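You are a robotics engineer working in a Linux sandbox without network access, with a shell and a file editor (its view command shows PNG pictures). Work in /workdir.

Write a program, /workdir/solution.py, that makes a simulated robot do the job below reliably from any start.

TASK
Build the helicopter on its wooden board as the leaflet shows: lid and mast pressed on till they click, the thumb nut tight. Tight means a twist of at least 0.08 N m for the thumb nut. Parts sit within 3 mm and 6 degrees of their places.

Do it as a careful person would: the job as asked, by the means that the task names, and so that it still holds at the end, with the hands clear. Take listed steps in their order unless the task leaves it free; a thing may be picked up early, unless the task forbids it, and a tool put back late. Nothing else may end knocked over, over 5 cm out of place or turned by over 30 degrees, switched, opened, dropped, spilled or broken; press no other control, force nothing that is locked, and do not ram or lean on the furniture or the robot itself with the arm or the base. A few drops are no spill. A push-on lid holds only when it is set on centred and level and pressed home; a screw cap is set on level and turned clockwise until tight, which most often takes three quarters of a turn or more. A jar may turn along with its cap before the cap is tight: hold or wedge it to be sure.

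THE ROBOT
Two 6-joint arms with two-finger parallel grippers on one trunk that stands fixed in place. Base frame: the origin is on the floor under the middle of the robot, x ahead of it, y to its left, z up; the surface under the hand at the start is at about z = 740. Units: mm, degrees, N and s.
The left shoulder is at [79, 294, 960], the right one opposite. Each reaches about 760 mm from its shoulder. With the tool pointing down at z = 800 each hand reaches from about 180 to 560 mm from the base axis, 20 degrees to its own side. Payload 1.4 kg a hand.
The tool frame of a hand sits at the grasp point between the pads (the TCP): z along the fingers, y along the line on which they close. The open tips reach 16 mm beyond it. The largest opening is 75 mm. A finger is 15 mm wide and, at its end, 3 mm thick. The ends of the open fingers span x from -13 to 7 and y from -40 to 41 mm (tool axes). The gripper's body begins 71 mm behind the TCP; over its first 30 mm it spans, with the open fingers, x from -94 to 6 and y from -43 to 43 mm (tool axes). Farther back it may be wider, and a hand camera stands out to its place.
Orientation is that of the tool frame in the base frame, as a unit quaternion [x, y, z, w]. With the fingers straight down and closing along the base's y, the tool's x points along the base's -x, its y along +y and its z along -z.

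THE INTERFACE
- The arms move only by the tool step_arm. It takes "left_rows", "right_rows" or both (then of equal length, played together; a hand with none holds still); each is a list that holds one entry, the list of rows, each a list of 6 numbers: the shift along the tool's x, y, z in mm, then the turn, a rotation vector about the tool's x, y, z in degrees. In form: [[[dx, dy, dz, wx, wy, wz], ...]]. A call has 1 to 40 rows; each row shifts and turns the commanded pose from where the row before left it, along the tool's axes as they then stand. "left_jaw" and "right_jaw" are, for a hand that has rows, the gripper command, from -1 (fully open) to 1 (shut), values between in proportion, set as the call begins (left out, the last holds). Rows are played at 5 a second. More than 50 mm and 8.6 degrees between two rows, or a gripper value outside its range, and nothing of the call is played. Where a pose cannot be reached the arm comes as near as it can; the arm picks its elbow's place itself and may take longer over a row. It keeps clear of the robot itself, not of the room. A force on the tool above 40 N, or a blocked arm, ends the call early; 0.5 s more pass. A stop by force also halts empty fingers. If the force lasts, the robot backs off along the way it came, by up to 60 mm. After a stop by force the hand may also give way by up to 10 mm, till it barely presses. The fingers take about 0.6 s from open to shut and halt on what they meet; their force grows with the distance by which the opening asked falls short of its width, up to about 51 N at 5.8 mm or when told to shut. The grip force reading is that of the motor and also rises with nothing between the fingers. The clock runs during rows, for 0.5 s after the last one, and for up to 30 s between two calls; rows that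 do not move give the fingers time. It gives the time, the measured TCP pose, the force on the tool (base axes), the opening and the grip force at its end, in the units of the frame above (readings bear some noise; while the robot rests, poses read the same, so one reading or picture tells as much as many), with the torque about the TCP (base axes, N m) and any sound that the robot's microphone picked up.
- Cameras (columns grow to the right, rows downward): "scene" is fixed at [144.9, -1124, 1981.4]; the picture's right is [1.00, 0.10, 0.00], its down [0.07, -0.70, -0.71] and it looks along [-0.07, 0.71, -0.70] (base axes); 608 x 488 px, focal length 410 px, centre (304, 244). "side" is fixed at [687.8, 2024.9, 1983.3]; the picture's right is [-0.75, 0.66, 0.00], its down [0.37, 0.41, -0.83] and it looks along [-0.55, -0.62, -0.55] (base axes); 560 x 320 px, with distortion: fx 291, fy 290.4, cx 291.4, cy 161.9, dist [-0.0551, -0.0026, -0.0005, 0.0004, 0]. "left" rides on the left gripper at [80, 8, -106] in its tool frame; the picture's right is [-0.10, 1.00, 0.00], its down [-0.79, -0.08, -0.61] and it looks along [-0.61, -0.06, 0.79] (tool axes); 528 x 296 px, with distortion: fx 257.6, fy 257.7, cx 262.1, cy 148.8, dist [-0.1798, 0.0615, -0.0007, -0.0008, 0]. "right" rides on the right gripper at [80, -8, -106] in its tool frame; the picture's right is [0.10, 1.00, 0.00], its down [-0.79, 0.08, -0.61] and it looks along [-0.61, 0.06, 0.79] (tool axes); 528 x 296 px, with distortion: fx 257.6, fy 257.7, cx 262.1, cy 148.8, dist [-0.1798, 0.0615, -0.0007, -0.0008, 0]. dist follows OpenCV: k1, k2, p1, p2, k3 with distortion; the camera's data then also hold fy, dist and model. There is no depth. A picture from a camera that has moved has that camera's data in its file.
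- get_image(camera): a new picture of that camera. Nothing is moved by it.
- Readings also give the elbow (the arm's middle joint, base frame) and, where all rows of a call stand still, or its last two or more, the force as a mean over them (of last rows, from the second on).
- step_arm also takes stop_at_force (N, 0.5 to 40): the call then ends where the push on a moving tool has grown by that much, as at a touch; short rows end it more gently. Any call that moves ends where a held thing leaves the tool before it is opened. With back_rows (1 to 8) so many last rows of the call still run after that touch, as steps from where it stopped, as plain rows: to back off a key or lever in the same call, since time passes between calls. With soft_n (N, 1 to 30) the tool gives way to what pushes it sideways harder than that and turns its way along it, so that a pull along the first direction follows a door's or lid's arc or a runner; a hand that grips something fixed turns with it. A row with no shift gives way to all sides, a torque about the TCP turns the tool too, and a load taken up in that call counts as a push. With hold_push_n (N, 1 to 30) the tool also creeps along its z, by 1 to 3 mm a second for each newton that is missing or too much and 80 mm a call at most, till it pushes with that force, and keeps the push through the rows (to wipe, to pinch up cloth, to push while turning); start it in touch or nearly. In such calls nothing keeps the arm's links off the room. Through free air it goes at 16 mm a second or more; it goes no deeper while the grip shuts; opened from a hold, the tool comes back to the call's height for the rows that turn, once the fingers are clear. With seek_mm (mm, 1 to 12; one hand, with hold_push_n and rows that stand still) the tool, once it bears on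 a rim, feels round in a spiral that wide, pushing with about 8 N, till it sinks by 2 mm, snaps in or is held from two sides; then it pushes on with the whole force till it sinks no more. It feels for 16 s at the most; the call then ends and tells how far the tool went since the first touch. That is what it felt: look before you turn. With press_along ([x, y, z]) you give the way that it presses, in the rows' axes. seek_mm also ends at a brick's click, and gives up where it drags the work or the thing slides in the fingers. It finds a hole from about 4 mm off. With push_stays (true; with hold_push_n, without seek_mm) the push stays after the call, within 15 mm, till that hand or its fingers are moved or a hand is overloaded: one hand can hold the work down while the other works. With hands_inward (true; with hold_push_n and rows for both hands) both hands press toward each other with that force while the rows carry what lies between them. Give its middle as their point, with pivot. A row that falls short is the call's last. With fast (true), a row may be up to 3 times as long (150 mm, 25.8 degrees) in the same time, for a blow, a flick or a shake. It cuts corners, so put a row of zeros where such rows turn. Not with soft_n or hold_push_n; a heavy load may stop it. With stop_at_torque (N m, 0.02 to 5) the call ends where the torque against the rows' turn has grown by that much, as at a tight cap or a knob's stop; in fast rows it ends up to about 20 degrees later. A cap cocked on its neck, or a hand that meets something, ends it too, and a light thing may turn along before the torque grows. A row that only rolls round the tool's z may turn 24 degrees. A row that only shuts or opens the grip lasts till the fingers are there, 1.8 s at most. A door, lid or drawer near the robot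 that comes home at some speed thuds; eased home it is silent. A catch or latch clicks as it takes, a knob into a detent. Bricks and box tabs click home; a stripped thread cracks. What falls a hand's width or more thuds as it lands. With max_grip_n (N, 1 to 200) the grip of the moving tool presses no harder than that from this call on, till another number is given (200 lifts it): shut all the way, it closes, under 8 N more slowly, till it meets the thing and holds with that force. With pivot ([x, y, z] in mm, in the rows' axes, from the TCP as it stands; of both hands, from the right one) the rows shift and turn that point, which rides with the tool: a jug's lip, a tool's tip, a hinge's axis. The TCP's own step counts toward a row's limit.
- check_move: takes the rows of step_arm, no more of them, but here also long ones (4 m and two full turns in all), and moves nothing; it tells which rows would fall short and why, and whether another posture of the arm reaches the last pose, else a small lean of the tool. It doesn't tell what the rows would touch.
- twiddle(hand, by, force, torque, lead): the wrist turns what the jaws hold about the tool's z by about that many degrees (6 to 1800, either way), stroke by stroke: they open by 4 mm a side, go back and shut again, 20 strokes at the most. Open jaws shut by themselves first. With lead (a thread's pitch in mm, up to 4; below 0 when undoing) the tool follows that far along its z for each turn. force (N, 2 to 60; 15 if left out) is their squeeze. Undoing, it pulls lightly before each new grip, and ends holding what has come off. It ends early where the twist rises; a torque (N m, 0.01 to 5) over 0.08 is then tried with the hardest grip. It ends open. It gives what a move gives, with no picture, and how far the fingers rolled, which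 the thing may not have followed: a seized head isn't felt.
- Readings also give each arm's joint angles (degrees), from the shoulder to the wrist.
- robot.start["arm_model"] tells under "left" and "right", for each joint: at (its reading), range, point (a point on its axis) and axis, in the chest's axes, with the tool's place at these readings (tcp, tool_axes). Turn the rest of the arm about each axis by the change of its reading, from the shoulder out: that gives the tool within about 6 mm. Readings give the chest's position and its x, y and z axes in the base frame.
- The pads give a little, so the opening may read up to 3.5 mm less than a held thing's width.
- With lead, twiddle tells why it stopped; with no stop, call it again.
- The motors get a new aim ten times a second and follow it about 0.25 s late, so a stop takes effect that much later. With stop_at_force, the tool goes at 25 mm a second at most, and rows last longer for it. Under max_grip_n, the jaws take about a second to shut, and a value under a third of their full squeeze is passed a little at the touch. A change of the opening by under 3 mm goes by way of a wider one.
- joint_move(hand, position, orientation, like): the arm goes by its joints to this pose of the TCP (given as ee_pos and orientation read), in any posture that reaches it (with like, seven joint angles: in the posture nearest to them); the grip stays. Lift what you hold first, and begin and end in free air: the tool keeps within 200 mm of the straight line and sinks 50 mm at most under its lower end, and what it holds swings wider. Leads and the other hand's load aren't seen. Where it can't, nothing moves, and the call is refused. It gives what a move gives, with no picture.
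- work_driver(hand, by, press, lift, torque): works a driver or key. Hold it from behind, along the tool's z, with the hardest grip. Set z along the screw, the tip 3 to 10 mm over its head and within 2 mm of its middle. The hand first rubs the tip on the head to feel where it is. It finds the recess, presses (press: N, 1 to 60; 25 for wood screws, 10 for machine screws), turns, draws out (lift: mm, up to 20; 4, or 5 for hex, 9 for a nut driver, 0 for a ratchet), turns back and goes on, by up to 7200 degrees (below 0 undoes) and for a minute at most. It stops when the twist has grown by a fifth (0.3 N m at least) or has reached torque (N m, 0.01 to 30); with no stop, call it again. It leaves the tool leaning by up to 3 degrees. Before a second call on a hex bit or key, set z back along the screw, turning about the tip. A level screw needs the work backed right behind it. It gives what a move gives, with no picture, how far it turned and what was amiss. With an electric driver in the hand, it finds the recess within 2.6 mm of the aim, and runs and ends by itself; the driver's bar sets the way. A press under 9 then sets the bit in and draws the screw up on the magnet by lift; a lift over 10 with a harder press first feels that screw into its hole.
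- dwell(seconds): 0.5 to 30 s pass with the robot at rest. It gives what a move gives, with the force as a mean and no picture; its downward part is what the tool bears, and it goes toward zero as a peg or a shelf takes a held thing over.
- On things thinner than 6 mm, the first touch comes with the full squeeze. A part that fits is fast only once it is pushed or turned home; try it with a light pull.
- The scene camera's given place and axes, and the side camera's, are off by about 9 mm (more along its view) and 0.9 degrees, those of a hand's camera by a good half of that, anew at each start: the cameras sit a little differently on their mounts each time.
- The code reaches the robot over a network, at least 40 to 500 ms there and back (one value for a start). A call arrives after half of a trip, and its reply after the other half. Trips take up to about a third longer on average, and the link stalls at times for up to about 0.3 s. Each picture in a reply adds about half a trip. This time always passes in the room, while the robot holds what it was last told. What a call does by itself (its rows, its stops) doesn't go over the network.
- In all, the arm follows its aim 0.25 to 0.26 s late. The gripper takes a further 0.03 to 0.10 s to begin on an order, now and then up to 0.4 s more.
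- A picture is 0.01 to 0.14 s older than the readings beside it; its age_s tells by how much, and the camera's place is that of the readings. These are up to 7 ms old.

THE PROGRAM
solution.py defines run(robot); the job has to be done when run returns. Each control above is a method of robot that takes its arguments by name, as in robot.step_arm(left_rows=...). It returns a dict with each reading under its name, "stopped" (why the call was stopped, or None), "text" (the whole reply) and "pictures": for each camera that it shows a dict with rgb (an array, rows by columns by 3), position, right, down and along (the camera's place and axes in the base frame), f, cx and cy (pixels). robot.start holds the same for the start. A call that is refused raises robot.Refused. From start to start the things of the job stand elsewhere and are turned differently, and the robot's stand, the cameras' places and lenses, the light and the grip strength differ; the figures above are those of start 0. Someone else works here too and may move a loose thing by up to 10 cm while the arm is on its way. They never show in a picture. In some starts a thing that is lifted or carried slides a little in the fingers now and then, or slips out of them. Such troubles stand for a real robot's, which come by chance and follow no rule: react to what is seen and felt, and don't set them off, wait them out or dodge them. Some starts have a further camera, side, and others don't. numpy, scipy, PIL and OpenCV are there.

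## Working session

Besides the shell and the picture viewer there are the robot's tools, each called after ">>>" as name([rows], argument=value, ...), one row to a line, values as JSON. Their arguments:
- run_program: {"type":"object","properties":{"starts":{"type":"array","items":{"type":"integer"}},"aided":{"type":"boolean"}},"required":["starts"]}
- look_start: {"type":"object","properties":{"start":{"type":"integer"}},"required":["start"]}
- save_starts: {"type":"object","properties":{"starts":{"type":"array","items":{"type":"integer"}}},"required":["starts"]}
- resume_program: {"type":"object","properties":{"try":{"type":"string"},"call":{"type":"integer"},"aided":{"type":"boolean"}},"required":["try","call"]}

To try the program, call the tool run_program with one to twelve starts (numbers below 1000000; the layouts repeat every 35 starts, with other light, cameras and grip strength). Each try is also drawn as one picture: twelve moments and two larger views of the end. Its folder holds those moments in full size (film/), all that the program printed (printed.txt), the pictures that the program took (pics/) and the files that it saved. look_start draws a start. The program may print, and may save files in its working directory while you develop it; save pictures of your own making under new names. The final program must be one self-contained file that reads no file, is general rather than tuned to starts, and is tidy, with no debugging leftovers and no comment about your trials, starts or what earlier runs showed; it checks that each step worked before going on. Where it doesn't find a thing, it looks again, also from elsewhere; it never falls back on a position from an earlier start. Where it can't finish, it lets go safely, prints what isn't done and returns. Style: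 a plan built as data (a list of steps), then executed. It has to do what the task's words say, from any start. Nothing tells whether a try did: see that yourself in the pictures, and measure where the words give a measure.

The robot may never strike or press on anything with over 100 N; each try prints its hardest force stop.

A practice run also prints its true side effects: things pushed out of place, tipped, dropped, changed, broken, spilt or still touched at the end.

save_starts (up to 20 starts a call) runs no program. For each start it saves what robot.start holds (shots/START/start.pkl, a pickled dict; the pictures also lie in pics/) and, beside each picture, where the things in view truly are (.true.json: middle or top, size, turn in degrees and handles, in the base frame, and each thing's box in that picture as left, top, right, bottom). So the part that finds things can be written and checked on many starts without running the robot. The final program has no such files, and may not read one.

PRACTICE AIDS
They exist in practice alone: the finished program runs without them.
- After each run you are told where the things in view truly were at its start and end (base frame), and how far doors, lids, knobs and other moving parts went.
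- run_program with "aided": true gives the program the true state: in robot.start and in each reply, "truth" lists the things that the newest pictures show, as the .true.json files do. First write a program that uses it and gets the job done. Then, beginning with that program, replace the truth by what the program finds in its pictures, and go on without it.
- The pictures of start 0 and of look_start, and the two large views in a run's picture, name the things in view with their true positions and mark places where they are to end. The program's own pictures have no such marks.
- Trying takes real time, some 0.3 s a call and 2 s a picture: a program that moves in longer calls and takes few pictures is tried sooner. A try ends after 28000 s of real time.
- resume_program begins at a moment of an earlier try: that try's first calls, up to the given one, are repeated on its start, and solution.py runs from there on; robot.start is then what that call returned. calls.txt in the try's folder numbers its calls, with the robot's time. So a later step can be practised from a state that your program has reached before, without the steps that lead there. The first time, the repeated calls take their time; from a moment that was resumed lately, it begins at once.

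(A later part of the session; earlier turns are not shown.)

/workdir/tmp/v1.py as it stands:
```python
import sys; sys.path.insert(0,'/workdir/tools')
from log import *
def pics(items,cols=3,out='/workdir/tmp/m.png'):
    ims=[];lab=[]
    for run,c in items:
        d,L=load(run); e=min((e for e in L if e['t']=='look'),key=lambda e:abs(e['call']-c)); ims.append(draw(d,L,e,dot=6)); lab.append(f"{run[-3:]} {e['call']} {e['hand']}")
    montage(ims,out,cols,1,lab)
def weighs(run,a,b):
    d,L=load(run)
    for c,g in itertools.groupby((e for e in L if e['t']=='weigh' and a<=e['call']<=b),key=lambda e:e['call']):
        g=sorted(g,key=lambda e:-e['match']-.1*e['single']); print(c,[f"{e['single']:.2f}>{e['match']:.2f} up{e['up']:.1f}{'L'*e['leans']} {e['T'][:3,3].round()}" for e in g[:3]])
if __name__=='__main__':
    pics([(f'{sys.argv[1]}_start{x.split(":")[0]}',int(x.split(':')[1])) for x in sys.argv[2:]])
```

>>> run_program(starts=[140,142,143,145,146,147,148,151,153,155,156,157], aided=true)

```text
start 140: the program ran to its end; ended at 658 s after 328 calls; force stops 0; side effects: none; picture: runs/025_start140/film.png
truly, at the start (base frame, mm): fuselage middle [368.0, 199.0, 762.0], turned 150.0 degrees; flight cell middle [419.0, 363.0, 765.0], turned -122.0 degrees; flight cell middle [330.0, 389.0, 765.0], turned -79.0 degrees; landing leg middle [521.0, 250.0, 789.0], turned -168.0 degrees; landing leg middle [529.0, 213.0, 789.0], turned -168.0 degrees; landing leg middle [537.0, 176.0, 789.0], turned -168.0 degrees; landing leg middle [545.0, 139.0, 789.0], turned -168.0 degrees; red rotor middle [589.0, -365.0, 748.0], turned -98.0 degrees; mast spacer middle [633.0, -111.0, 748.0], turned -7.0 degrees; blue rotor middle [518.0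, -337.0, 748.0], turned -90.0 degrees; mast spacer middle [314.0, -317.0, 748.0], turned 167.0 degrees; solar panel middle [420.0, -456.0, 748.0], turned 15.0 degrees; fuselage lid middle [316.0, 274.0, 757.0], turned -178.0 degrees; rotor mast middle [437.0, -211.0, 802.0], turned -104.0 degrees; thumb nut middle [377.0, -350.0, 747.0], turned -12.0 degrees
truly, at the end (base frame, mm): fuselage middle [368.0, 199.0, 762.0], turned 150.0 degrees; flight cell middle [419.0, 363.0, 765.0], turned -122.0 degrees; flight cell middle [330.0, 389.0, 765.0], turned -79.0 degrees; landing leg middle [521.0, 250.0, 789.0], turned -168.0 degrees; landing leg middle [529.0, 213.0, 789.0], turned -168.0 degrees; landing leg middle [537.0, 176.0, 789.0], turned -168.0 degrees; landing leg middle [545.0, 139.0, 789.0], turned -168.0 degrees; red rotor middle [308.0, -172.0, 748.0], turned -62.0 degrees; mast spacer middle [654.0, -113.0, 748.0], turned -3.0 degrees; blue rotor middle [303.0, -491.0, 748.0], turned 100.0 degrees; mast spacer middle [514.0, -487.0, 748.0], turned 107.0 degrees; solar panel middle [485.0, -313.0, 748.0], turned -60.0 degrees; fuselage lid middle [316.0, 274.0, 757.0], turned -178.0 degrees; rotor mast middle [306.0, 140.0, 802.0], turned 170.0 degrees; thumb nut middle [399.0, -417.0, 747.0], turned -61.0 degrees; leg holder middle [581.0, 205.0, 787.0], turned -78.0 degrees
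dropped blue rotor [ 525. -284.  819.] call 49
Found: blue rotor 0.56 up 1.0  at [ 524. -285.  740.]
has blue rotor seen True match 0.60 off [-0.7  0.1  0.6 -0.8  1.6 -0.5
dropped panel [ 519. -304.  852.] call 86
Found: panel 0.70 up 1.0  at [ 521. -306.  740.]
has panel seen True match 0.68 off [-0.4 -0.2 -0.8 -0.4  0.1 -0.1] cal
dropped red rotor [ 599. -218.  858.] call 121
Found: red rotor 0.59 up 1.0  at [ 598. -217.  740.]
has red rotor seen True match 0.59 off [ 1.   0.1  0.3  2.5  0.5 -1.6]
dropped spacer [ 443. -255.  903.] call 158
Found: spacer 0.75 up 1.0  at [ 429. -249.  740.]
has spacer seen True match 0.71 off [ 0.   0.5 -0.2  0.3 -1.   0.1] ca
dropped mast [489. -82. 903.] call 197
Found: mast 0.43 up 0.8  at [ 489. -179.  740.]
Trouble: the mast is not where it was.
Found: mast 0.42 up 0.8  at [ 490. -178.  740.]
Trouble: the mast is not where it was.
Found: mast 0.47 up 0.8  at [ 486. -174.  740.]
has mast seen True match 0.62 off [ 0.2 -0.3  1.2 -0.7  0.6  0.1] call
dropped nut [ 516. -178.  905.] call 272
Found: nut 0.59 up 1.0  at [ 510. -188.  740.]
Trouble: the nut is not where it was.
Found: nut 0.55 up 1.0  at [ 511. -187.  740.]
Trouble: the nut is not where it was.
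Found: nut 0.52 up 1.0  at [ 507. -181.  740.]
Trouble: the nut is not where it was.
Found: nut 0.55 up 1.0  at [ 507. -180.  740.]
has nut seen True match 0.75 off [-0.2 -0.5  0.  -1.   1.   0. ] call 
calls 328 cpu 143

start 142: the program ran to its end; ended at 859 s after 421 calls; force stops 0; side effects: none; picture: runs/025_start142/film.png
truly, at the start (base frame, mm): fuselage middle [230.0, 59.0, 762.0], turned 139.0 degrees; flight cell middle [295.0, 216.0, 765.0], turned 35.0 degrees; flight cell middle [201.0, 143.0, 765.0], turned 96.0 degrees; landing leg middle [391.0, 189.0, 789.0], turned 179.0 degrees; landing leg middle [390.0, 151.0, 789.0], turned 179.0 degrees; landing leg middle [390.0, 113.0, 789.0], turned 179.0 degrees; landing leg middle [389.0, 76.0, 789.0], turned 179.0 degrees; red rotor middle [549.0, -429.0, 748.0], turned -75.0 degrees; mast spacer middle [308.0, -408.0, 748.0], turned -32.0 degrees; blue rotor middle [448.0, -450.0, 748.0], turned -91.0 degrees; mast spacer middle [368.0, -440.0, 748.0], turned -72.0 degrees; solar panel middle [312.0, -519.0, 748.0], turned 98.0 degrees; fuselage lid middle [350.0, 308.0, 757.0], turned 18.0 degrees; rotor mast middle [201.0, -529.0, 802.0], turned -137.0 degrees; thumb nut middle [517.0, -171.0, 747.0], turned -109.0 degrees; leg holder middle [439.0, 132.0, 787.0], turned -91.0 degrees
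truly, at the end (base frame, mm): fuselage middle [365.0, -120.0, 804.0], turned 90.0 degrees; flight cell middle [364.0, -132.0, 811.0], turned 90.0 degrees; flight cell middle [365.0, -109.0, 811.0], turned 90.0 degrees; landing leg middle [321.0, -69.0, 809.0], turned 129.0 degrees; landing leg middle [380.0, 50.0, 749.0], turned -178.0 degrees; landing leg middle [284.0, 62.0, 748.0], turned 133.0 degrees; landing leg middle [412.0, -72.0, 809.0], turned 45.0 degrees; red rotor middle [549.0, -429.0, 748.0], turned -75.0 degrees; mast spacer middle [308.0, -408.0, 748.0], turned -32.0 degrees; blue rotor middle [448.0, -450.0, 748.0], turned -91.0 degrees; mast spacer middle [368.0, -440.0, 748.0], turned -72.0 degrees; solar panel middle [312.0, -519.0, 748.0], turned 98.0 degrees; fuselage lid middle [365.0, -120.0, 838.0], turned 90.0 degrees; rotor mast middle [201.0, -529.0, 802.0], turned -137.0 degrees; thumb nut middle [517.0, -171.0, 747.0], turned -109.0 degrees; leg holder middle [443.0, 131.0, 787.0], turned -91.0 degrees
Trouble: the fuselage is not where it was.
Found: fuselage 0.40 up 1.0  at [277. 126. 740.]
dropped lid [375. 308. 820.] call 162
Found: lid 0.51 up 1.0  at [373. 308. 740.]
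dropped leg [364.  22. 930.] call 226
Found: leg 0.58 up 0.7 leans at [456. -26. 759.]
dropped leg [357.  75. 860.] call 295
Found: leg 0.54 up 0.0  at [315.  52. 740.]
Trouble: the leg is not where it was.
5 leg FAILED t=641 pics=128 cpu=137
dropped leg [379.  62. 854.] call 362
Found: leg 0.59 up 0.0  at [337.  58. 740.]
Trouble: no grasp of the leg is within reach.
Trouble: no grasp of the leg is within reach.
Found: leg 0.60 up 0.0  at [338.  58. 740.]
Trouble: no grasp of the leg is within reach.
Found: leg 0.59 up 0.0  at [337.  58. 740.]
Trouble: no grasp of the leg is within reach.
Found: leg 0.58 up 0.0  at [337.  58. 740.]
Trouble: no grasp of the leg is within reach.
Found: leg 0.57 up 0.0  at [338.  58. 740.]
Trouble: no grasp of the leg is within reach.
calls 421 cpu 198

start 143: the program ran to its end; ended at 203 s after 75 calls; force stops 0; side effects: none; picture: runs/025_start143/film.png
truly, at the start (base frame, mm): fuselage middle [289.0, 126.0, 762.0], turned 121.0 degrees; flight cell middle [429.0, 354.0, 765.0], turned -84.0 degrees; flight cell middle [310.0, 33.0, 765.0], turned 15.0 degrees; landing leg middle [519.0, 327.0, 789.0], turned -161.0 degrees; landing leg middle [531.0, 291.0, 789.0], turned -161.0 degrees; landing leg middle [543.0, 255.0, 789.0], turned -161.0 degrees; landing leg middle [555.0, 219.0, 789.0], turned -161.0 degrees; red rotor middle [589.0, -345.0, 748.0], turned 86.0 degrees; mast spacer middle [291.0, -38.0, 748.0], turned -90.0 degrees; blue rotor middle [515.0, -363.0, 748.0], turned -87.0 degrees; mast spacer middle [278.0, -232.0, 748.0], turned 59.0 degrees; solar panel middle [388.0, -425.0, 748.0], turned 134.0 degrees; fuselage lid middle [422.0, 209.0, 757.0], turned 9.0 degrees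; rotor mast middle [397.0, -235.0, 802.0], turned -77.0 degrees; thumb nut middle [316.0, -130.0, 747.0], turned 46.0 degrees; leg holder middle [584.0, 288.0, 787.0], turned -71.0 degrees
truly, at the end (base frame, mm): fuselage middle [501.0, 121.0, 763.0], turned 99.0 degrees; flight cell middle [429.0, 354.0, 765.0], turned -84.0 degrees; flight cell middle [310.0, 33.0, 765.0], turned 15.0 degrees; landing leg middle [519.0, 327.0, 789.0], turned -161.0 degrees; landing leg middle [531.0, 291.0, 789.0], turned -161.0 degrees; landing leg middle [543.0, 255.0, 789.0], turned -161.0 degrees; landing leg middle [555.0, 219.0, 789.0], turned -161.0 degrees; red rotor middle [589.0, -345.0, 748.0], turned 86.0 degrees; mast spacer middle [291.0, -38.0, 748.0], turned -90.0 degrees; blue rotor middle [515.0, -363.0, 748.0], turned -87.0 degrees; mast spacer middle [278.0, -232.0, 748.0], turned 59.0 degrees; solar panel middle [388.0, -425.0, 748.0], turned 134.0 degrees; fuselage lid middle [422.0, 209.0, 757.0], turned 9.0 degrees; rotor mast middle [397.0, -235.0, 802.0], turned -77.0 degrees; thumb nut middle [316.0, -130.0, 747.0], turned 46.0 degrees; leg holder middle [584.0, 288.0, 787.0], turned -71.0 degrees
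dropped fuselage [452. 114. 875.] call 50
Found: fuselage 0.62 up 0.0  at [499. 127. 740.]
Trouble: no grasp of the fuselage is within reach.
Found: fuselage 0.56 up 0.0  at [499. 128. 740.]
Trouble: no grasp of the fuselage is within reach.
Found: fuselage 0.58 up 0.0  at [499. 128. 740.]
Trouble: no grasp of the fuselage is within reach.
Found: fuselage 0.58 up 0.0  at [499. 128. 740.]
Trouble: no grasp of the fuselage is within reach.
Found: fuselage 0.58 up 0.0  at [499. 128. 740.]
Trouble: no grasp of the fuselage is within reach.
Found: fuselage 0.59 up 0.0  at [499. 128. 740.]
Trouble: no grasp of the fuselage is within reach.
0 fuselage FAILED t=195 pics=35 cpu=78
calls 75 cpu 78

start 145: the program ran to its end; ended at 876 s after 421 calls; force stops 0; side effects: none; picture: runs/025_start145/film.png
truly, at the start (base frame, mm): fuselage middle [297.0, 63.0, 762.0], turned -93.0 degrees; flight cell middle [275.0, 139.0, 765.0], turned 115.0 degrees; flight cell middle [402.0, 375.0, 765.0], turned 106.0 degrees; landing leg middle [573.0, 257.0, 789.0], turned 162.0 degrees; landing leg middle [562.0, 221.0, 789.0], turned 162.0 degrees; landing leg middle [550.0, 185.0, 789.0], turned 162.0 degrees; landing leg middle [539.0, 148.0, 789.0], turned 162.0 degrees; red rotor middle [593.0, -405.0, 748.0], turned -99.0 degrees; mast spacer middle [372.0, -354.0, 748.0], turned -19.0 degrees; blue rotor middle [472.0, -366.0, 748.0], turned -83.0 degrees; mast spacer middle [267.0, -63.0, 748.0], turned 26.0 degrees; solar panel middle [352.0, -480.0, 748.0], turned -50.0 degrees; fuselage lid middle [380.0, 189.0, 757.0], turned -168.0 degrees; rotor mast middle [290.0, -176.0, 802.0], turned 29.0 degrees; thumb nut middle [344.0, -304.0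, 747.0], turned -57.0 degrees; build board middle [465.0, -70.0, 765.0], turned -90.0 degrees
truly, at the end (base frame, mm): fuselage middle [465.0, -70.0, 804.0], turned -90.0 degrees; flight cell middle [465.0, -82.0, 811.0], turned 90.0 degrees; flight cell middle [465.0, -59.0, 811.0], turned 90.0 degrees; landing leg middle [574.0, 255.0, 789.0], turned 161.0 degrees; landing leg middle [418.0, -23.0, 809.0], turned 135.0 degrees; landing leg middle [418.0, -118.0, 809.0], turned -135.0 degrees; landing leg middle [434.0, 56.0, 758.0], turned 95.0 degrees; red rotor middle [593.0, -405.0, 748.0], turned -99.0 degrees; mast spacer middle [372.0, -354.0, 748.0], turned -19.0 degrees; blue rotor middle [472.0, -366.0, 748.0], turned -83.0 degrees; solar panel middle [352.0, -480.0, 748.0], turned -50.0 degrees; fuselage lid middle [465.0, -70.0, 838.0], turned 90.0 degrees; rotor mast middle [290.0, -176.0, 802.0], turned 29.0 degrees; thumb nut middle [344.0, -304.0, 747.0], turned -57.0 degrees; build board middle [465.0, -70.0, 765.0], turned -90.0 degrees; leg holder middle [602.0, 185.0, 787.0], turned -109.0 degrees
dropped fuselage [363.  29. 833.] call 49
Found: fuselage 0.59 up 1.0  at [366.  26. 760.]
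dropped leg [413.  66. 832.] call 226
Trouble: the leg is nowhere to be seen.
calls 421 cpu 138

start 146: the program ran to its end; ended at 432 s after 156 calls; force stops 0; side effects: none; picture: runs/025_start146/film.png
truly, at the start (base frame, mm): fuselage middle [301.0, -125.0, 762.0], turned -93.0 degrees; flight cell middle [319.0, 300.0, 765.0], turned -67.0 degrees; flight cell middle [307.0, 170.0, 765.0], turned -21.0 degrees; landing leg middle [430.0, 281.0, 789.0], turned 169.0 degrees; landing leg middle [423.0, 243.0, 789.0], turned 169.0 degrees; landing leg middle [416.0, 206.0, 789.0], turned 169.0 degrees; landing leg middle [409.0, 169.0, 789.0], turned 169.0 degrees; red rotor middle [579.0, -380.0, 748.0], turned -88.0 degrees; mast spacer middle [512.0, -259.0, 748.0], turned 8.0 degrees; blue rotor middle [493.0, -458.0, 748.0], turned 102.0 degrees; mast spacer middle [381.0, -326.0, 748.0], turned -114.0 degrees; solar panel middle [362.0, -472.0, 748.0], turned -50.0 degrees; fuselage lid middle [300.0, 46.0, 757.0], turned -77.0 degrees; rotor mast middle [393.0, -262.0, 802.0], turned 5.0 degrees; thumb nut middle [326.0, -328.0, 747.0], turned 58.0 degrees; leg holder middle [468.0, 216.0, 787.0], turned -101.0 degrees
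truly, at the end (base frame, mm): fuselage middle [301.0, -125.0, 762.0], turned -93.0 degrees; flight cell middle [319.0, 300.0, 765.0], turned -67.0 degrees; flight cell middle [307.0, 170.0, 765.0], turned -21.0 degrees; landing leg middle [430.0, 281.0, 789.0], turned 169.0 degrees; landing leg middle [423.0, 243.0, 789.0], turned 169.0 degrees; landing leg middle [416.0, 206.0, 789.0], turned 169.0 degrees; landing leg middle [409.0, 169.0, 789.0], turned 169.0 degrees; red rotor middle [543.0, -167.0, 768.0], turned -88.0 degrees; mast spacer middle [512.0, -259.0, 748.0], turned 8.0 degrees; blue rotor middle [491.0, -458.0, 748.0], turned 101.0 degrees; mast spacer middle [357.0, -282.0, 748.0], turned -114.0 degrees; solar panel middle [356.0, -442.0, 748.0], turned -70.0 degrees; fuselage lid middle [300.0, 46.0, 757.0], turned -77.0 degrees; rotor mast middle [293.0, -271.0, 758.0], turned 155.0 degrees; thumb nut middle [326.0, -328.0, 747.0], turned 58.0 degrees; build board middle [465.0, -70.0, 765.0], turned -90.0 degrees
dropped red rotor [ 542. -175.  912.] call 51
Found: red rotor 0.62 up 1.0  at [ 542. -174.  760.]
has red rotor seen True match 0.57 off [-0.2  0.8  0.6  1.  -1.3 -3.4]
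Trouble: there is no place to lay the red rotor down.
dropped panel [ 490. -360.  881.] call 79
Found: panel 0.66 up 1.0 leans at [ 495. -355.  744.]
has panel seen True match 0.88 off [-0.3 -0.8 -0.1 -0.2 -0.1 -0.3] cal
dropped mast [ 447. -257.  856.] call 116
Found: mast 0.46 up -0.2 leans at [ 488. -203.  739.]
Trouble: no grasp of the mast is within reach.
Trouble: the right arm finds no free way.
FAILED mast
Trouble: the right arm finds no free way.
Trouble: the blue rotor is out of reach.
FAILED blue rotor
Trouble: the right arm finds no free way.
Trouble: the nut is out of reach.
FAILED nut
Trouble: the right arm finds no free way.
FAILED spacer
Trouble: the right arm finds no free way.
calls 156 cpu 130

start 147: the program ran to its end; ended at 742 s after 421 calls; force stops 0; side effects: hk leg0 is still touched; picture: runs/025_start147/film.png
truly, at the start (base frame, mm): fuselage middle [306.0, 102.0, 762.0], turned -44.0 degrees; flight cell middle [574.0, 17.0, 765.0], turned -46.0 degrees; flight cell middle [574.0, 203.0, 765.0], turned 59.0 degrees; landing leg middle [437.0, 234.0, 789.0], turned -173.0 degrees; landing leg middle [442.0, 196.0, 789.0], turned -173.0 degrees; landing leg middle [447.0, 159.0, 789.0], turned -173.0 degrees; landing leg middle [451.0, 121.0, 789.0], turned -173.0 degrees; red rotor middle [589.0, -250.0, 748.0], turned -88.0 degrees; mast spacer middle [232.0, -320.0, 748.0], turned -35.0 degrees; blue rotor middle [506.0, -405.0, 748.0], turned -94.0 degrees; mast spacer middle [230.0, -134.0, 748.0], turned 85.0 degrees; solar panel middle [357.0, -456.0, 748.0], turned 122.0 degrees; fuselage lid middle [313.0, 384.0, 757.0], turned -129.0 degrees; rotor mast middle [311.0, -240.0, 802.0], turned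 -56.0 degrees; thumb nut middle [280.0, -328.0, 747.0], turned 1.0 degrees; build board middle [415.0, -70.0, 765.0], turned -90.0 degrees
truly, at the end (base frame, mm): fuselage middle [415.0, -70.0, 804.0], turned -90.0 degrees; landing leg middle [342.0, 2.0, 993.0], turned 173.0 degrees; landing leg middle [368.0, -23.0, 809.0], turned 135.0 degrees; landing leg middle [462.0, -117.0, 809.0], turned -45.0 degrees; landing leg middle [462.0, -22.0, 809.0], turned 45.0 degrees; red rotor middle [589.0, -250.0, 748.0], turned -88.0 degrees; mast spacer middle [232.0, -320.0, 748.0], turned -35.0 degrees; blue rotor middle [506.0, -405.0, 748.0], turned -94.0 degrees; mast spacer middle [230.0, -134.0, 748.0], turned 85.0 degrees; solar panel middle [357.0, -456.0, 748.0], turned 122.0 degrees; fuselage lid middle [415.0, -70.0, 838.0], turned -90.0 degrees; rotor mast middle [311.0, -240.0, 802.0], turned -56.0 degrees; thumb nut middle [280.0, -328.0, 747.0], turned 1.0 degrees; build board middle [415.0, -70.0, 765.0], turned -90.0 degrees; leg holder middle [495.0, 187.0, 787.0], turned -83.0 degrees; helicopter leaflet middle [732.0, -171.0, 873.0], turned -88.0 degrees
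dropped lid [466. 136. 887.] call 162
Found: lid 0.54 up 1.0  at [365. 120. 740.]
dropped leg [351. 157. 831.] call 220
Found: leg 0.62 up 0.0  at [394.  71. 740.]
dropped leg [324.  40. 900.] call 291
Found: leg 0.58 up 0.0 leans at [436.  74. 739.]
dropped leg [420. 236. 879.] call 394
Found: leg 0.64 up 0.0  at [432. 135. 740.]
calls 421 cpu 119

start 148: the program ran to its end; ended at 937 s after 421 calls; force stops 0; side effects: hk hull is still touched; picture: runs/025_start148/film.png
truly, at the start (base frame, mm): fuselage middle [226.0, -141.0, 762.0], turned 0.0 degrees; flight cell middle [350.0, 365.0, 765.0], turned -45.0 degrees; flight cell middle [508.0, 396.0, 765.0], turned -20.0 degrees; landing leg middle [477.0, 258.0, 789.0], turned -166.0 degrees; landing leg middle [486.0, 221.0, 789.0], turned -166.0 degrees; landing leg middle [495.0, 184.0, 789.0], turned -166.0 degrees; landing leg middle [504.0, 147.0, 789.0], turned -166.0 degrees; red rotor middle [505.0, -334.0, 748.0], turned -90.0 degrees; mast spacer middle [346.0, 168.0, 748.0], turned 8.0 degrees; blue rotor middle [394.0, -306.0, 748.0], turned 95.0 degrees; solar panel middle [287.0, -417.0, 748.0], turned 158.0 degrees; fuselage lid middle [258.0, 405.0, 757.0], turned 66.0 degrees; rotor mast middle [604.0, -349.0, 802.0], turned 96.0 degrees; thumb nut middle [608.0, -79.0, 747.0], turned 78.0 degrees; build board middle [415.0, -20.0, 765.0], turned -90.0 degrees; leg holder middle [538.0, 215.0, 787.0], turned -76.0 degrees
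truly, at the end (base frame, mm): fuselage middle [420.0, -20.0, 820.0], turned 90.0 degrees; flight cell middle [350.0, 365.0, 765.0], turned -45.0 degrees; flight cell middle [508.0, 396.0, 765.0], turned -20.0 degrees; landing leg middle [477.0, 258.0, 789.0], turned -166.0 degrees; landing leg middle [486.0, 221.0, 789.0], turned -166.0 degrees; landing leg middle [495.0, 184.0, 789.0], turned -166.0 degrees; landing leg middle [504.0, 147.0, 789.0], turned -166.0 degrees; red rotor middle [505.0, -334.0, 748.0], turned -90.0 degrees; blue rotor middle [394.0, -306.0, 748.0], turned 95.0 degrees; mast spacer middle [218.0, -57.0, 748.0], turned 129.0 degrees; solar panel middle [287.0, -417.0, 748.0], turned 158.0 degrees; fuselage lid middle [258.0, 405.0, 757.0], turned 66.0 degrees; rotor mast middle [604.0, -349.0, 802.0], turned 96.0 degrees; thumb nut middle [608.0, -79.0, 747.0], turned 78.0 degrees; build board middle [411.0, -21.0, 765.0], turned -89.0 degrees; leg holder middle [538.0, 215.0, 787.0], turned -76.0 degrees
dropped fuselage [288. -93. 826.] call 50
Found: fuselage 0.63 up 0.0  at [229. -88. 740.]
The fuselage was held up 8.0 mm above its place.
The fuselage was held up 8.4 mm above its place.
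The fuselage was held up 7.8 mm above its place.
The fuselage was held up 7.4 mm above its place.
The fuselage was held up 8.2 mm above its place.
Trouble: the fuselage does not go in.
The fuselage was held up 7.5 mm above its place.
The fuselage was held up 7.2 mm above its place.
The fuselage was held up 8.0 mm above its place.
The fuselage was held up 7.8 mm above its place.
The fuselage was held up 7.7 mm above its place.
Trouble: the fuselage does not go in.
The fuselage was held up 7.3 mm above its place.
The fuselage was held up 7.4 mm above its place.
The fuselage was held up 7.3 mm above its place.
The fuselage was held up 7.6 mm above its place.
Trouble: the fuselage does not go in.
Trouble: the fuselage is not where it was.
Found: fuselage 0.47 up 0.0  at [ 247. -177.  740.]
The fuselage was held up 7.9 mm above its place.
The fuselage was held up 9.3 mm above its place.
Trouble: the right arm is held back by 13 mm.
calls 421 cpu 98

start 151: the program ran to its end; ended at 751 s after 421 calls; force stops 0; side effects: none; picture: runs/025_start151/film.png
truly, at the start (base frame, mm): fuselage middle [239.0, -134.0, 762.0], turned -52.0 degrees; flight cell middle [308.0, 311.0, 765.0], turned 146.0 degrees; flight cell middle [257.0, 228.0, 765.0], turned 99.0 degrees; landing leg middle [525.0, 321.0, 789.0], turned 158.0 degrees; landing leg middle [511.0, 285.0, 789.0], turned 158.0 degrees; landing leg middle [497.0, 250.0, 789.0], turned 158.0 degrees; landing leg middle [482.0, 215.0, 789.0], turned 158.0 degrees; red rotor middle [575.0, -283.0, 748.0], turned -96.0 degrees; mast spacer middle [573.0, -13.0, 748.0], turned 100.0 degrees; blue rotor middle [459.0, -299.0, 748.0], turned -98.0 degrees; mast spacer middle [239.0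, 47.0, 748.0], turned -7.0 degrees; solar panel middle [258.0, -327.0, 748.0], turned -7.0 degrees; fuselage lid middle [469.0, 418.0, 757.0], turned -69.0 degrees; rotor mast middle [368.0, -220.0, 802.0], turned -5.0 degrees; thumb nut middle [357.0, -311.0, 747.0], turned -179.0 degrees; build board middle [415.0, -20.0, 765.0], turned -90.0 degrees
truly, at the end (base frame, mm): fuselage middle [415.0, -20.0, 804.0], turned 90.0 degrees; flight cell middle [415.0, -8.0, 811.0], turned 90.0 degrees; flight cell middle [415.0, -32.0, 811.0], turned 90.0 degrees; landing leg middle [462.0, -67.0, 809.0], turned -45.0 degrees; landing leg middle [368.0, 28.0, 809.0], turned 135.0 degrees; landing leg middle [478.0, 118.0, 751.0], turned -177.0 degrees; landing leg middle [368.0, -67.0, 809.0], turned -135.0 degrees; red rotor middle [575.0, -283.0, 748.0], turned -96.0 degrees; mast spacer middle [573.0, -13.0, 748.0], turned 100.0 degrees; blue rotor middle [459.0, -299.0, 748.0], turned -98.0 degrees; mast spacer middle [239.0, 47.0, 748.0], turned -7.0 degrees; solar panel middle [258.0, -327.0, 748.0], turned -7.0 degrees; fuselage lid middle [415.0, -20.0, 838.0], turned -90.0 degrees; rotor mast middle [368.0, -220.0, 802.0], turned -5.0 degrees; thumb nut middle [357.0, -311.0, 747.0], turned -179.0 degrees; leg holder middle [550.0, 249.0, 787.0], turned -112.0 degrees
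Trouble: the cell has slipped out of the jaws.
Found: cell 0.71 up 1.0  at [412.  44. 760.]
dropped leg [453. 139. 831.] call 266
Found: leg 0.59 up 0.0 leans at [573. 177. 742.]
Trouble: no grasp of the leg is within reach.
dropped leg [437.  75. 942.] call 322
Found: leg 0.51 up 0.0 leans at [561.  80. 748.]
Trouble: no grasp of the leg is within reach.
Found: leg 0.55 up 0.0 leans at [573. 178. 743.]
Trouble: no grasp of the leg is within reach.
Found: leg 0.46 up 0.0  at [572. 178. 740.]
dropped leg [484.  51. 993.] call 416
Found: leg 0.61 up 0.7  at [538. 124. 740.]
calls 421 cpu 167

start 153: the program ran to its end; ended at 1248 s after 324 calls; force stops 0; side effects: none; picture: runs/025_start153/film.png
truly, at the start (base frame, mm): fuselage middle [396.0, 432.0, 762.0], turned 39.0 degrees; flight cell middle [432.0, 238.0, 765.0], turned -169.0 degrees; flight cell middle [394.0, 139.0, 765.0], turned 172.0 degrees; landing leg middle [519.0, 270.0, 789.0], turned -155.0 degrees; landing leg middle [535.0, 236.0, 789.0], turned -155.0 degrees; landing leg middle [551.0, 201.0, 789.0], turned -155.0 degrees; landing leg middle [567.0, 167.0, 789.0], turned -155.0 degrees; red rotor middle [647.0, -241.0, 748.0], turned 95.0 degrees; mast spacer middle [308.0, -141.0, 748.0], turned -115.0 degrees; blue rotor middle [508.0, -406.0, 748.0], turned -79.0 degrees; mast spacer middle [401.0, -401.0, 748.0], turned -166.0 degrees; solar panel middle [339.0, -527.0, 748.0], turned 160.0 degrees; fuselage lid middle [344.0, 234.0, 757.0], turned 17.0 degrees; rotor mast middle [365.0, -243.0, 802.0], turned 81.0 degrees; thumb nut middle [335.0, -360.0, 747.0], turned 33.0 degrees; leg holder middle [588.0, 239.0, 787.0], turned -65.0 degrees
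truly, at the end (base frame, mm): fuselage middle [854.0, 128.0, 764.0], turned 19.0 degrees; flight cell middle [432.0, 238.0, 765.0], turned -169.0 degrees; flight cell middle [394.0, 139.0, 765.0], turned 172.0 degrees; landing leg middle [519.0, 270.0, 789.0], turned -155.0 degrees; landing leg middle [535.0, 236.0, 789.0], turned -155.0 degrees; landing leg middle [551.0, 201.0, 789.0], turned -155.0 degrees; landing leg middle [567.0, 167.0, 789.0], turned -155.0 degrees; red rotor middle [647.0, -241.0, 748.0], turned 95.0 degrees; blue rotor middle [508.0, -406.0, 748.0], turned -79.0 degrees; mast spacer middle [401.0, -401.0, 748.0], turned -166.0 degrees; solar panel middle [339.0, -527.0, 748.0], turned 160.0 degrees; fuselage lid middle [344.0, 234.0, 757.0], turned 17.0 degrees; rotor mast middle [365.0, -243.0, 802.0], turned 81.0 degrees; thumb nut middle [335.0, -360.0, 747.0], turned 33.0 degrees; leg holder middle [588.0, 239.0, 787.0], turned -65.0 degrees
dropped fuselage [ 629.  141. 1109.] call 49
Found: fuselage 0.39 up -1.0  at [180. 458. 740.]
Trouble: no grasp of the fuselage is within reach.
Found: fuselage 0.39 up 0.0  at [615. 540. 740.]
Trouble: the fuselage is not where it was.
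Found: fuselage 0.45 up 0.0  at [184. -46. 740.]
Trouble: the fuselage is not where it was.
Trouble: the fuselage is nowhere to be seen.
0 fuselage FAILED t=1242 pics=147 cpu=547
calls 324 cpu 548

start 155: the program ran to its end; ended at 712 s after 421 calls; force stops 0; side effects: hk leg1 is still touched; picture: runs/025_start155/film.png
truly, at the start (base frame, mm): fuselage middle [568.0, 294.0, 762.0], turned -5.0 degrees; flight cell middle [290.0, -138.0, 765.0], turned 148.0 degrees; flight cell middle [337.0, 23.0, 765.0], turned -151.0 degrees; landing leg middle [495.0, 221.0, 789.0], turned 155.0 degrees; landing leg middle [479.0, 186.0, 789.0], turned 155.0 degrees; landing leg middle [463.0, 152.0, 789.0], turned 155.0 degrees; landing leg middle [447.0, 117.0, 789.0], turned 155.0 degrees; red rotor middle [651.0, -431.0, 748.0], turned -86.0 degrees; mast spacer middle [290.0, -52.0, 748.0], turned -14.0 degrees; blue rotor middle [469.0, -435.0, 748.0], turned 89.0 degrees; mast spacer middle [252.0, -453.0, 748.0], turned 97.0 degrees; solar panel middle [345.0, -431.0, 748.0], turned -101.0 degrees; fuselage lid middle [419.0, 366.0, 757.0], turned -129.0 degrees; rotor mast middle [370.0, -319.0, 802.0], turned -65.0 degrees; thumb nut middle [283.0, -298.0, 747.0], turned -129.0 degrees; leg holder middle [516.0, 148.0, 787.0], turned -115.0 degrees
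truly, at the end (base frame, mm): fuselage middle [465.0, -120.0, 804.0], turned -90.0 degrees; landing leg middle [495.0, 219.0, 789.0], turned 155.0 degrees; landing leg middle [421.0, -72.0, 835.0], turned 135.0 degrees; landing leg middle [513.0, -167.0, 809.0], turned -45.0 degrees; landing leg middle [513.0, -73.0, 809.0], turned 45.0 degrees; red rotor middle [651.0, -431.0, 748.0], turned -86.0 degrees; mast spacer middle [290.0, -52.0, 748.0], turned -14.0 degrees; blue rotor middle [469.0, -435.0, 748.0], turned 89.0 degrees; solar panel middle [345.0, -431.0, 748.0], turned -101.0 degrees; fuselage lid middle [465.0, -120.0, 838.0], turned 90.0 degrees; rotor mast middle [370.0, -319.0, 802.0], turned -65.0 degrees; thumb nut middle [283.0, -298.0, 747.0], turned -129.0 degrees; build board middle [465.0, -120.0, 765.0], turned -90.0 degrees; leg holder middle [516.0, 147.0, 787.0], turned -115.0 degrees; helicopter leaflet middle [758.0, -10.0, 873.0], turned -104.0 degrees
The lid was held up 11.8 mm above its place.
dropped leg [395.  59. 860.] call 217
Found: leg 0.71 up 0.0 leans at [458.   3. 741.]
dropped leg [444. 113. 855.] call 302
Found: leg 0.69 up 0.0  at [431.  10. 740.]
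dropped leg [437.  21. 917.] call 380
Found: leg 0.66 up 0.0 leans at [484. -36. 760.]
Trouble: the leg is not where it was.
calls 421 cpu 108

start 156: the program ran to its end; ended at 756 s after 421 calls; force stops 0; side effects: hk leg0 is still touched; picture: runs/025_start156/film.png
truly, at the start (base frame, mm): fuselage middle [329.0, 202.0, 762.0], turned 129.0 degrees; flight cell middle [251.0, 250.0, 765.0], turned 27.0 degrees; flight cell middle [309.0, 105.0, 765.0], turned 71.0 degrees; landing leg middle [476.0, 247.0, 789.0], turned -173.0 degrees; landing leg middle [480.0, 210.0, 789.0], turned -173.0 degrees; landing leg middle [485.0, 172.0, 789.0], turned -173.0 degrees; landing leg middle [489.0, 134.0, 789.0], turned -173.0 degrees; red rotor middle [592.0, -367.0, 748.0], turned -71.0 degrees; mast spacer middle [255.0, -31.0, 748.0], turned -166.0 degrees; blue rotor middle [451.0, -408.0, 748.0], turned -103.0 degrees; mast spacer middle [230.0, -106.0, 748.0], turned -178.0 degrees; solar panel middle [276.0, -335.0, 748.0], turned 80.0 degrees; fuselage lid middle [350.0, 428.0, 757.0], turned -30.0 degrees; rotor mast middle [230.0, -220.0, 802.0], turned 93.0 degrees; thumb nut middle [300.0, -218.0, 747.0], turned -153.0 degrees; build board middle [415.0, -70.0, 765.0], turned -90.0 degrees
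truly, at the end (base frame, mm): fuselage middle [415.0, -70.0, 804.0], turned 90.0 degrees; flight cell middle [415.0, -59.0, 811.0], turned 90.0 degrees; landing leg middle [265.0, 3.0, 921.0], turned -104.0 degrees; landing leg middle [368.0, -23.0, 809.0], turned 135.0 degrees; landing leg middle [463.0, -117.0, 809.0], turned -45.0 degrees; landing leg middle [463.0, -23.0, 809.0], turned 45.0 degrees; red rotor middle [592.0, -367.0, 748.0], turned -71.0 degrees; mast spacer middle [255.0, -31.0, 748.0], turned -166.0 degrees; blue rotor middle [451.0, -408.0, 748.0], turned -103.0 degrees; mast spacer middle [230.0, -106.0, 748.0], turned -178.0 degrees; solar panel middle [276.0, -335.0, 748.0], turned 80.0 degrees; fuselage lid middle [415.0, -70.0, 838.0], turned -90.0 degrees; rotor mast middle [230.0, -220.0, 802.0], turned 93.0 degrees; thumb nut middle [300.0, -218.0, 747.0], turned -153.0 degrees; build board middle [415.0, -70.0, 765.0], turned -90.0 degrees; leg holder middle [534.0, 197.0, 787.0], turned -82.0 degrees
dropped cell [393.  35. 880.] call 122
Found: cell 0.66 up 0.0  at [356. -42. 760.]
dropped leg [ 444.   95. 1119.] call 285
Found: leg 0.54 up 0.0  at [603. -21. 740.]
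Trouble: the leg is not where it was.
dropped leg [404. 174. 814.] call 404
Found: leg 0.69 up 0.0 leans at [310. 224. 742.]
calls 421 cpu 106

start 157: the program ran to its end; ended at 819 s after 349 calls; force stops 0; side effects: hk mast on the floor; picture: runs/025_start157/film.png
truly, at the start (base frame, mm): fuselage middle [304.0, 100.0, 762.0], turned 162.0 degrees; flight cell middle [330.0, 292.0, 765.0], turned -15.0 degrees; flight cell middle [556.0, 238.0, 765.0], turned 142.0 degrees; landing leg middle [460.0, 160.0, 789.0], turned 171.0 degrees; landing leg middle [454.0, 122.0, 789.0], turned 171.0 degrees; landing leg middle [448.0, 85.0, 789.0], turned 171.0 degrees; landing leg middle [442.0, 47.0, 789.0], turned 171.0 degrees; red rotor middle [583.0, -454.0, 748.0], turned -81.0 degrees; mast spacer middle [321.0, -343.0, 748.0], turned 36.0 degrees; blue rotor middle [477.0, -447.0, 748.0], turned -101.0 degrees; mast spacer middle [521.0, -265.0, 748.0], turned 159.0 degrees; solar panel middle [339.0, -493.0, 748.0], turned -126.0 degrees; fuselage lid middle [286.0, 2.0, 757.0], turned 27.0 degrees; rotor mast middle [281.0, -101.0, 802.0], turned -142.0 degrees; thumb nut middle [390.0, -331.0, 747.0], turned 51.0 degrees; build board middle [465.0, -120.0, 765.0], turned -90.0 degrees
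truly, at the end (base frame, mm): fuselage middle [304.0, 100.0, 762.0], turned 162.0 degrees; flight cell middle [330.0, 292.0, 765.0], turned -15.0 degrees; flight cell middle [556.0, 238.0, 765.0], turned 142.0 degrees; landing leg middle [460.0, 160.0, 789.0], turned 171.0 degrees; landing leg middle [454.0, 122.0, 789.0], turned 171.0 degrees; landing leg middle [448.0, 85.0, 789.0], turned 171.0 degrees; landing leg middle [442.0, 47.0, 789.0], turned 171.0 degrees; red rotor middle [365.0, -391.0, 748.0], turned -161.0 degrees; mast spacer middle [303.0, -322.0, 748.0], turned 170.0 degrees; blue rotor middle [456.0, -531.0, 748.0], turned 52.0 degrees; mast spacer middle [521.0, -264.0, 748.0], turned 159.0 degrees; solar panel middle [305.0, -531.0, 748.0], turned 140.0 degrees; fuselage lid middle [286.0, 2.0, 757.0], turned 27.0 degrees; rotor mast middle [297.0, -129.0, 18.0], turned 120.0 degrees; thumb nut middle [395.0, -461.0, 747.0], turned 5.0 degrees; build board middle [465.0, -120.0, 765.0], turned -90.0 degrees
dropped blue rotor [ 501. -335.  876.] call 51
Found: blue rotor 0.58 up 1.0 leans at [ 500. -336.  746.]
has blue rotor seen True match 0.56 off [ 1.  -0.3  0.2 -0.1 -0.7  0.6
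dropped panel [ 429. -431.  830.] call 88
Found: panel 0.68 up 1.0  at [ 427. -430.  740.]
has panel seen True match 0.77 off [-0.5  1.  -0.1 -0.2  0.2 -0.2] cal
dropped red rotor [ 523. -196.  945.] call 125
Found: red rotor 0.60 up 1.0  at [ 526. -195.  760.]
has red rotor seen True match 0.59 off [ 0.4  0.3 -0.9  0.9 -0.9  0.9]
dropped spacer [ 439. -245.  885.] call 160
Found: spacer 0.76 up 1.0  at [ 428. -245.  740.]
Trouble: the right arm is held back by 16 mm.
has spacer seen True match 0.75 off [-0.7 -0.4  0.8 -0.2  0.2  0. ] ca
dropped mast [349. -88. 877.] call 204
Trouble: the mast is nowhere to be seen.
FAILED mast
dropped nut [ 459. -247.  871.] call 321
Found: nut 0.58 up 1.0  at [ 460. -413.  740.]
has nut seen True match 0.69 off [-1.5  0.1  0.5  0.2  1.7  0. ] call 
calls 349 cpu 143
```

```bash
cd /workdir; export OMP_NUM_THREADS=1 OPENBLAS_NUM_THREADS=1; python tools/log.py 025_start142 295 345 nf 2>&1 | grep -i "##\|leg" | cut -c1-150 | head -50; python tmp/v1.py 025 142:304 142:308 142:420 145:230 145:232 145:420 143:75 148:53 148:55 148:75 151:272 146:122
```

```text
295 ## dropped leg [357.  75. 860.] call 295
295 ## Trouble: staged.
300 ## Found: leg 0.54 up 0.0  at [315.  52. 740.]
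300 ## plan leg right cost 11.2 drop 0 tilt 10 pad [57.  2. 47.] relay [341.  23. 930.] cpu 2
303   r leg16 True m0.72 n205 s3 step 0.2 0.0 -1.4 0.6 -0.8 0.3 sig 1.1 1.1 1.0 1.0 0.6 1.1
305   r leg16 True m0.61 n243 s1 step 0.6 0.0 -0.6 -0.1 -0.2 0.0 sig 0.9 1.1 0.9 0.7 0.4 0.9
310   r leg16 True m0.64 n124 s1 step 0.6 3.7 -0.9 1.6 -0.2 -1.9 sig 1.3 6.7 1.5 3.3 0.9 4.2
313   r leg16 True m0.56 n125 s1 step 0.4 0.5 -0.6 -0.4 -0.1 -0.8 sig 0.9 3.9 1.0 1.6 0.4 2.7
314   l leg16 False m0.25 n124 s10 step 1.3 6.8 1.4 1.2 0.3 -4.3 sig 1.0 3.1 1.1 1.1 0.4 2.3
315 ## Trouble: the leg is not where it was.
315 ## plan leg left cost 2.7 drop 6 tilt 23 pad [ 0.  0. 92.] relay None cpu 0
317   r leg16 True m0.55 n126 s0 step 0.2 0.7 -0.4 -0.1 -0.1 -0.8 sig 0.9 3.4 1.0 1.4 0.4 2.5
318   l leg16 False m0.30 n147 s9 step 0.7 6.1 1.8 1.0 0.3 -4.2 sig 1.2 2.9 1.2 1.0 0.4 2.1
319 ## Trouble: the leg is not where it was.
319 ## plan leg left cost 5.2 drop 3 tilt 38 pad [ 0.  0. 92.] relay None cpu 0
321   r leg16 True m0.55 n127 s0 step 0.1 0.6 -0.1 -0.1 -0.0 -0.8 sig 0.9 3.2 1.0 1.3 0.4 2.4
322   l leg16 False m0.22 n125 s7 step 0.7 -0.4 1.5 0.8 0.3 -1.7 sig 1.0 2.7 1.2 1.0 0.4 2.1
323 ## Trouble: the leg is not where it was.
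323 ## plan leg left cost 6.1 drop 6 tilt 21 pad [ 0.  0. 92.] relay None cpu 0
325   r leg16 True m0.56 n128 s0 step 0.1 0.3 -0.2 -0.1 -0.1 -0.5 sig 0.9 3.1 1.0 1.3 0.4 2.3
326   l leg16 True m0.33 n166 s9 step -0.4 -3.3 2.8 0.4 0.4 2.2 sig 1.2 2.7 1.2 1.0 0.4 2.0
328   r leg16 True m0.54 n125 s0 step 0.3 0.4 -0.4 -0.2 -0.0 -0.3 sig 0.9 2.5 0.9 1.2 0.4 1.6
329   l leg16 False m0.28 n174 s1 step 0.5 -0.2 0.1 0.1 -0.1 0.6 sig 1.2 2.1 1.0 0.9 0.4 1.3
330 ## Trouble: the leg is not where it was.
330 ## plan leg left cost 7.4 drop 3 tilt 27 pad [ 0.  0. 92.] relay None cpu 0
332   r leg16 True m0.53 n125 s0 step 0.2 0.4 -0.2 -0.1 -0.0 -0.3 sig 0.9 2.6 0.9 1.2 0.4 1.7
333   l leg16 False m0.23 n171 s1 step 0.5 -0.3 0.3 0.3 -0.1 0.7 sig 1.1 2.2 1.1 0.9 0.4 1.5
334 ## Trouble: the leg is not where it was.
334 ## plan leg left cost 10.1 drop 6 tilt 24 pad [ 0.  0. 92.] relay None cpu 0
336   r leg16 True m0.55 n126 s0 step 0.1 0.7 -0.2 -0.1 -0.0 -0.5 sig 0.9 2.7 0.9 1.2 0.4 1.8
337   l leg16 False m0.29 n169 s1 step 0.2 -0.4 -0.1 0.4 -0.0 1.0 sig 1.2 2.3 1.1 0.9 0.4 1.5
338 ## Trouble: the leg is not where it was.
338 ## 5 leg FAILED t=641 pics=128 cpu=137
341   r leg16 True m0.62 n126 s1 step 0.1 0.1 -0.1 -0.5 0.1 0.1 sig 0.9 2.8 0.9 1.2 0.4 1.9
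```

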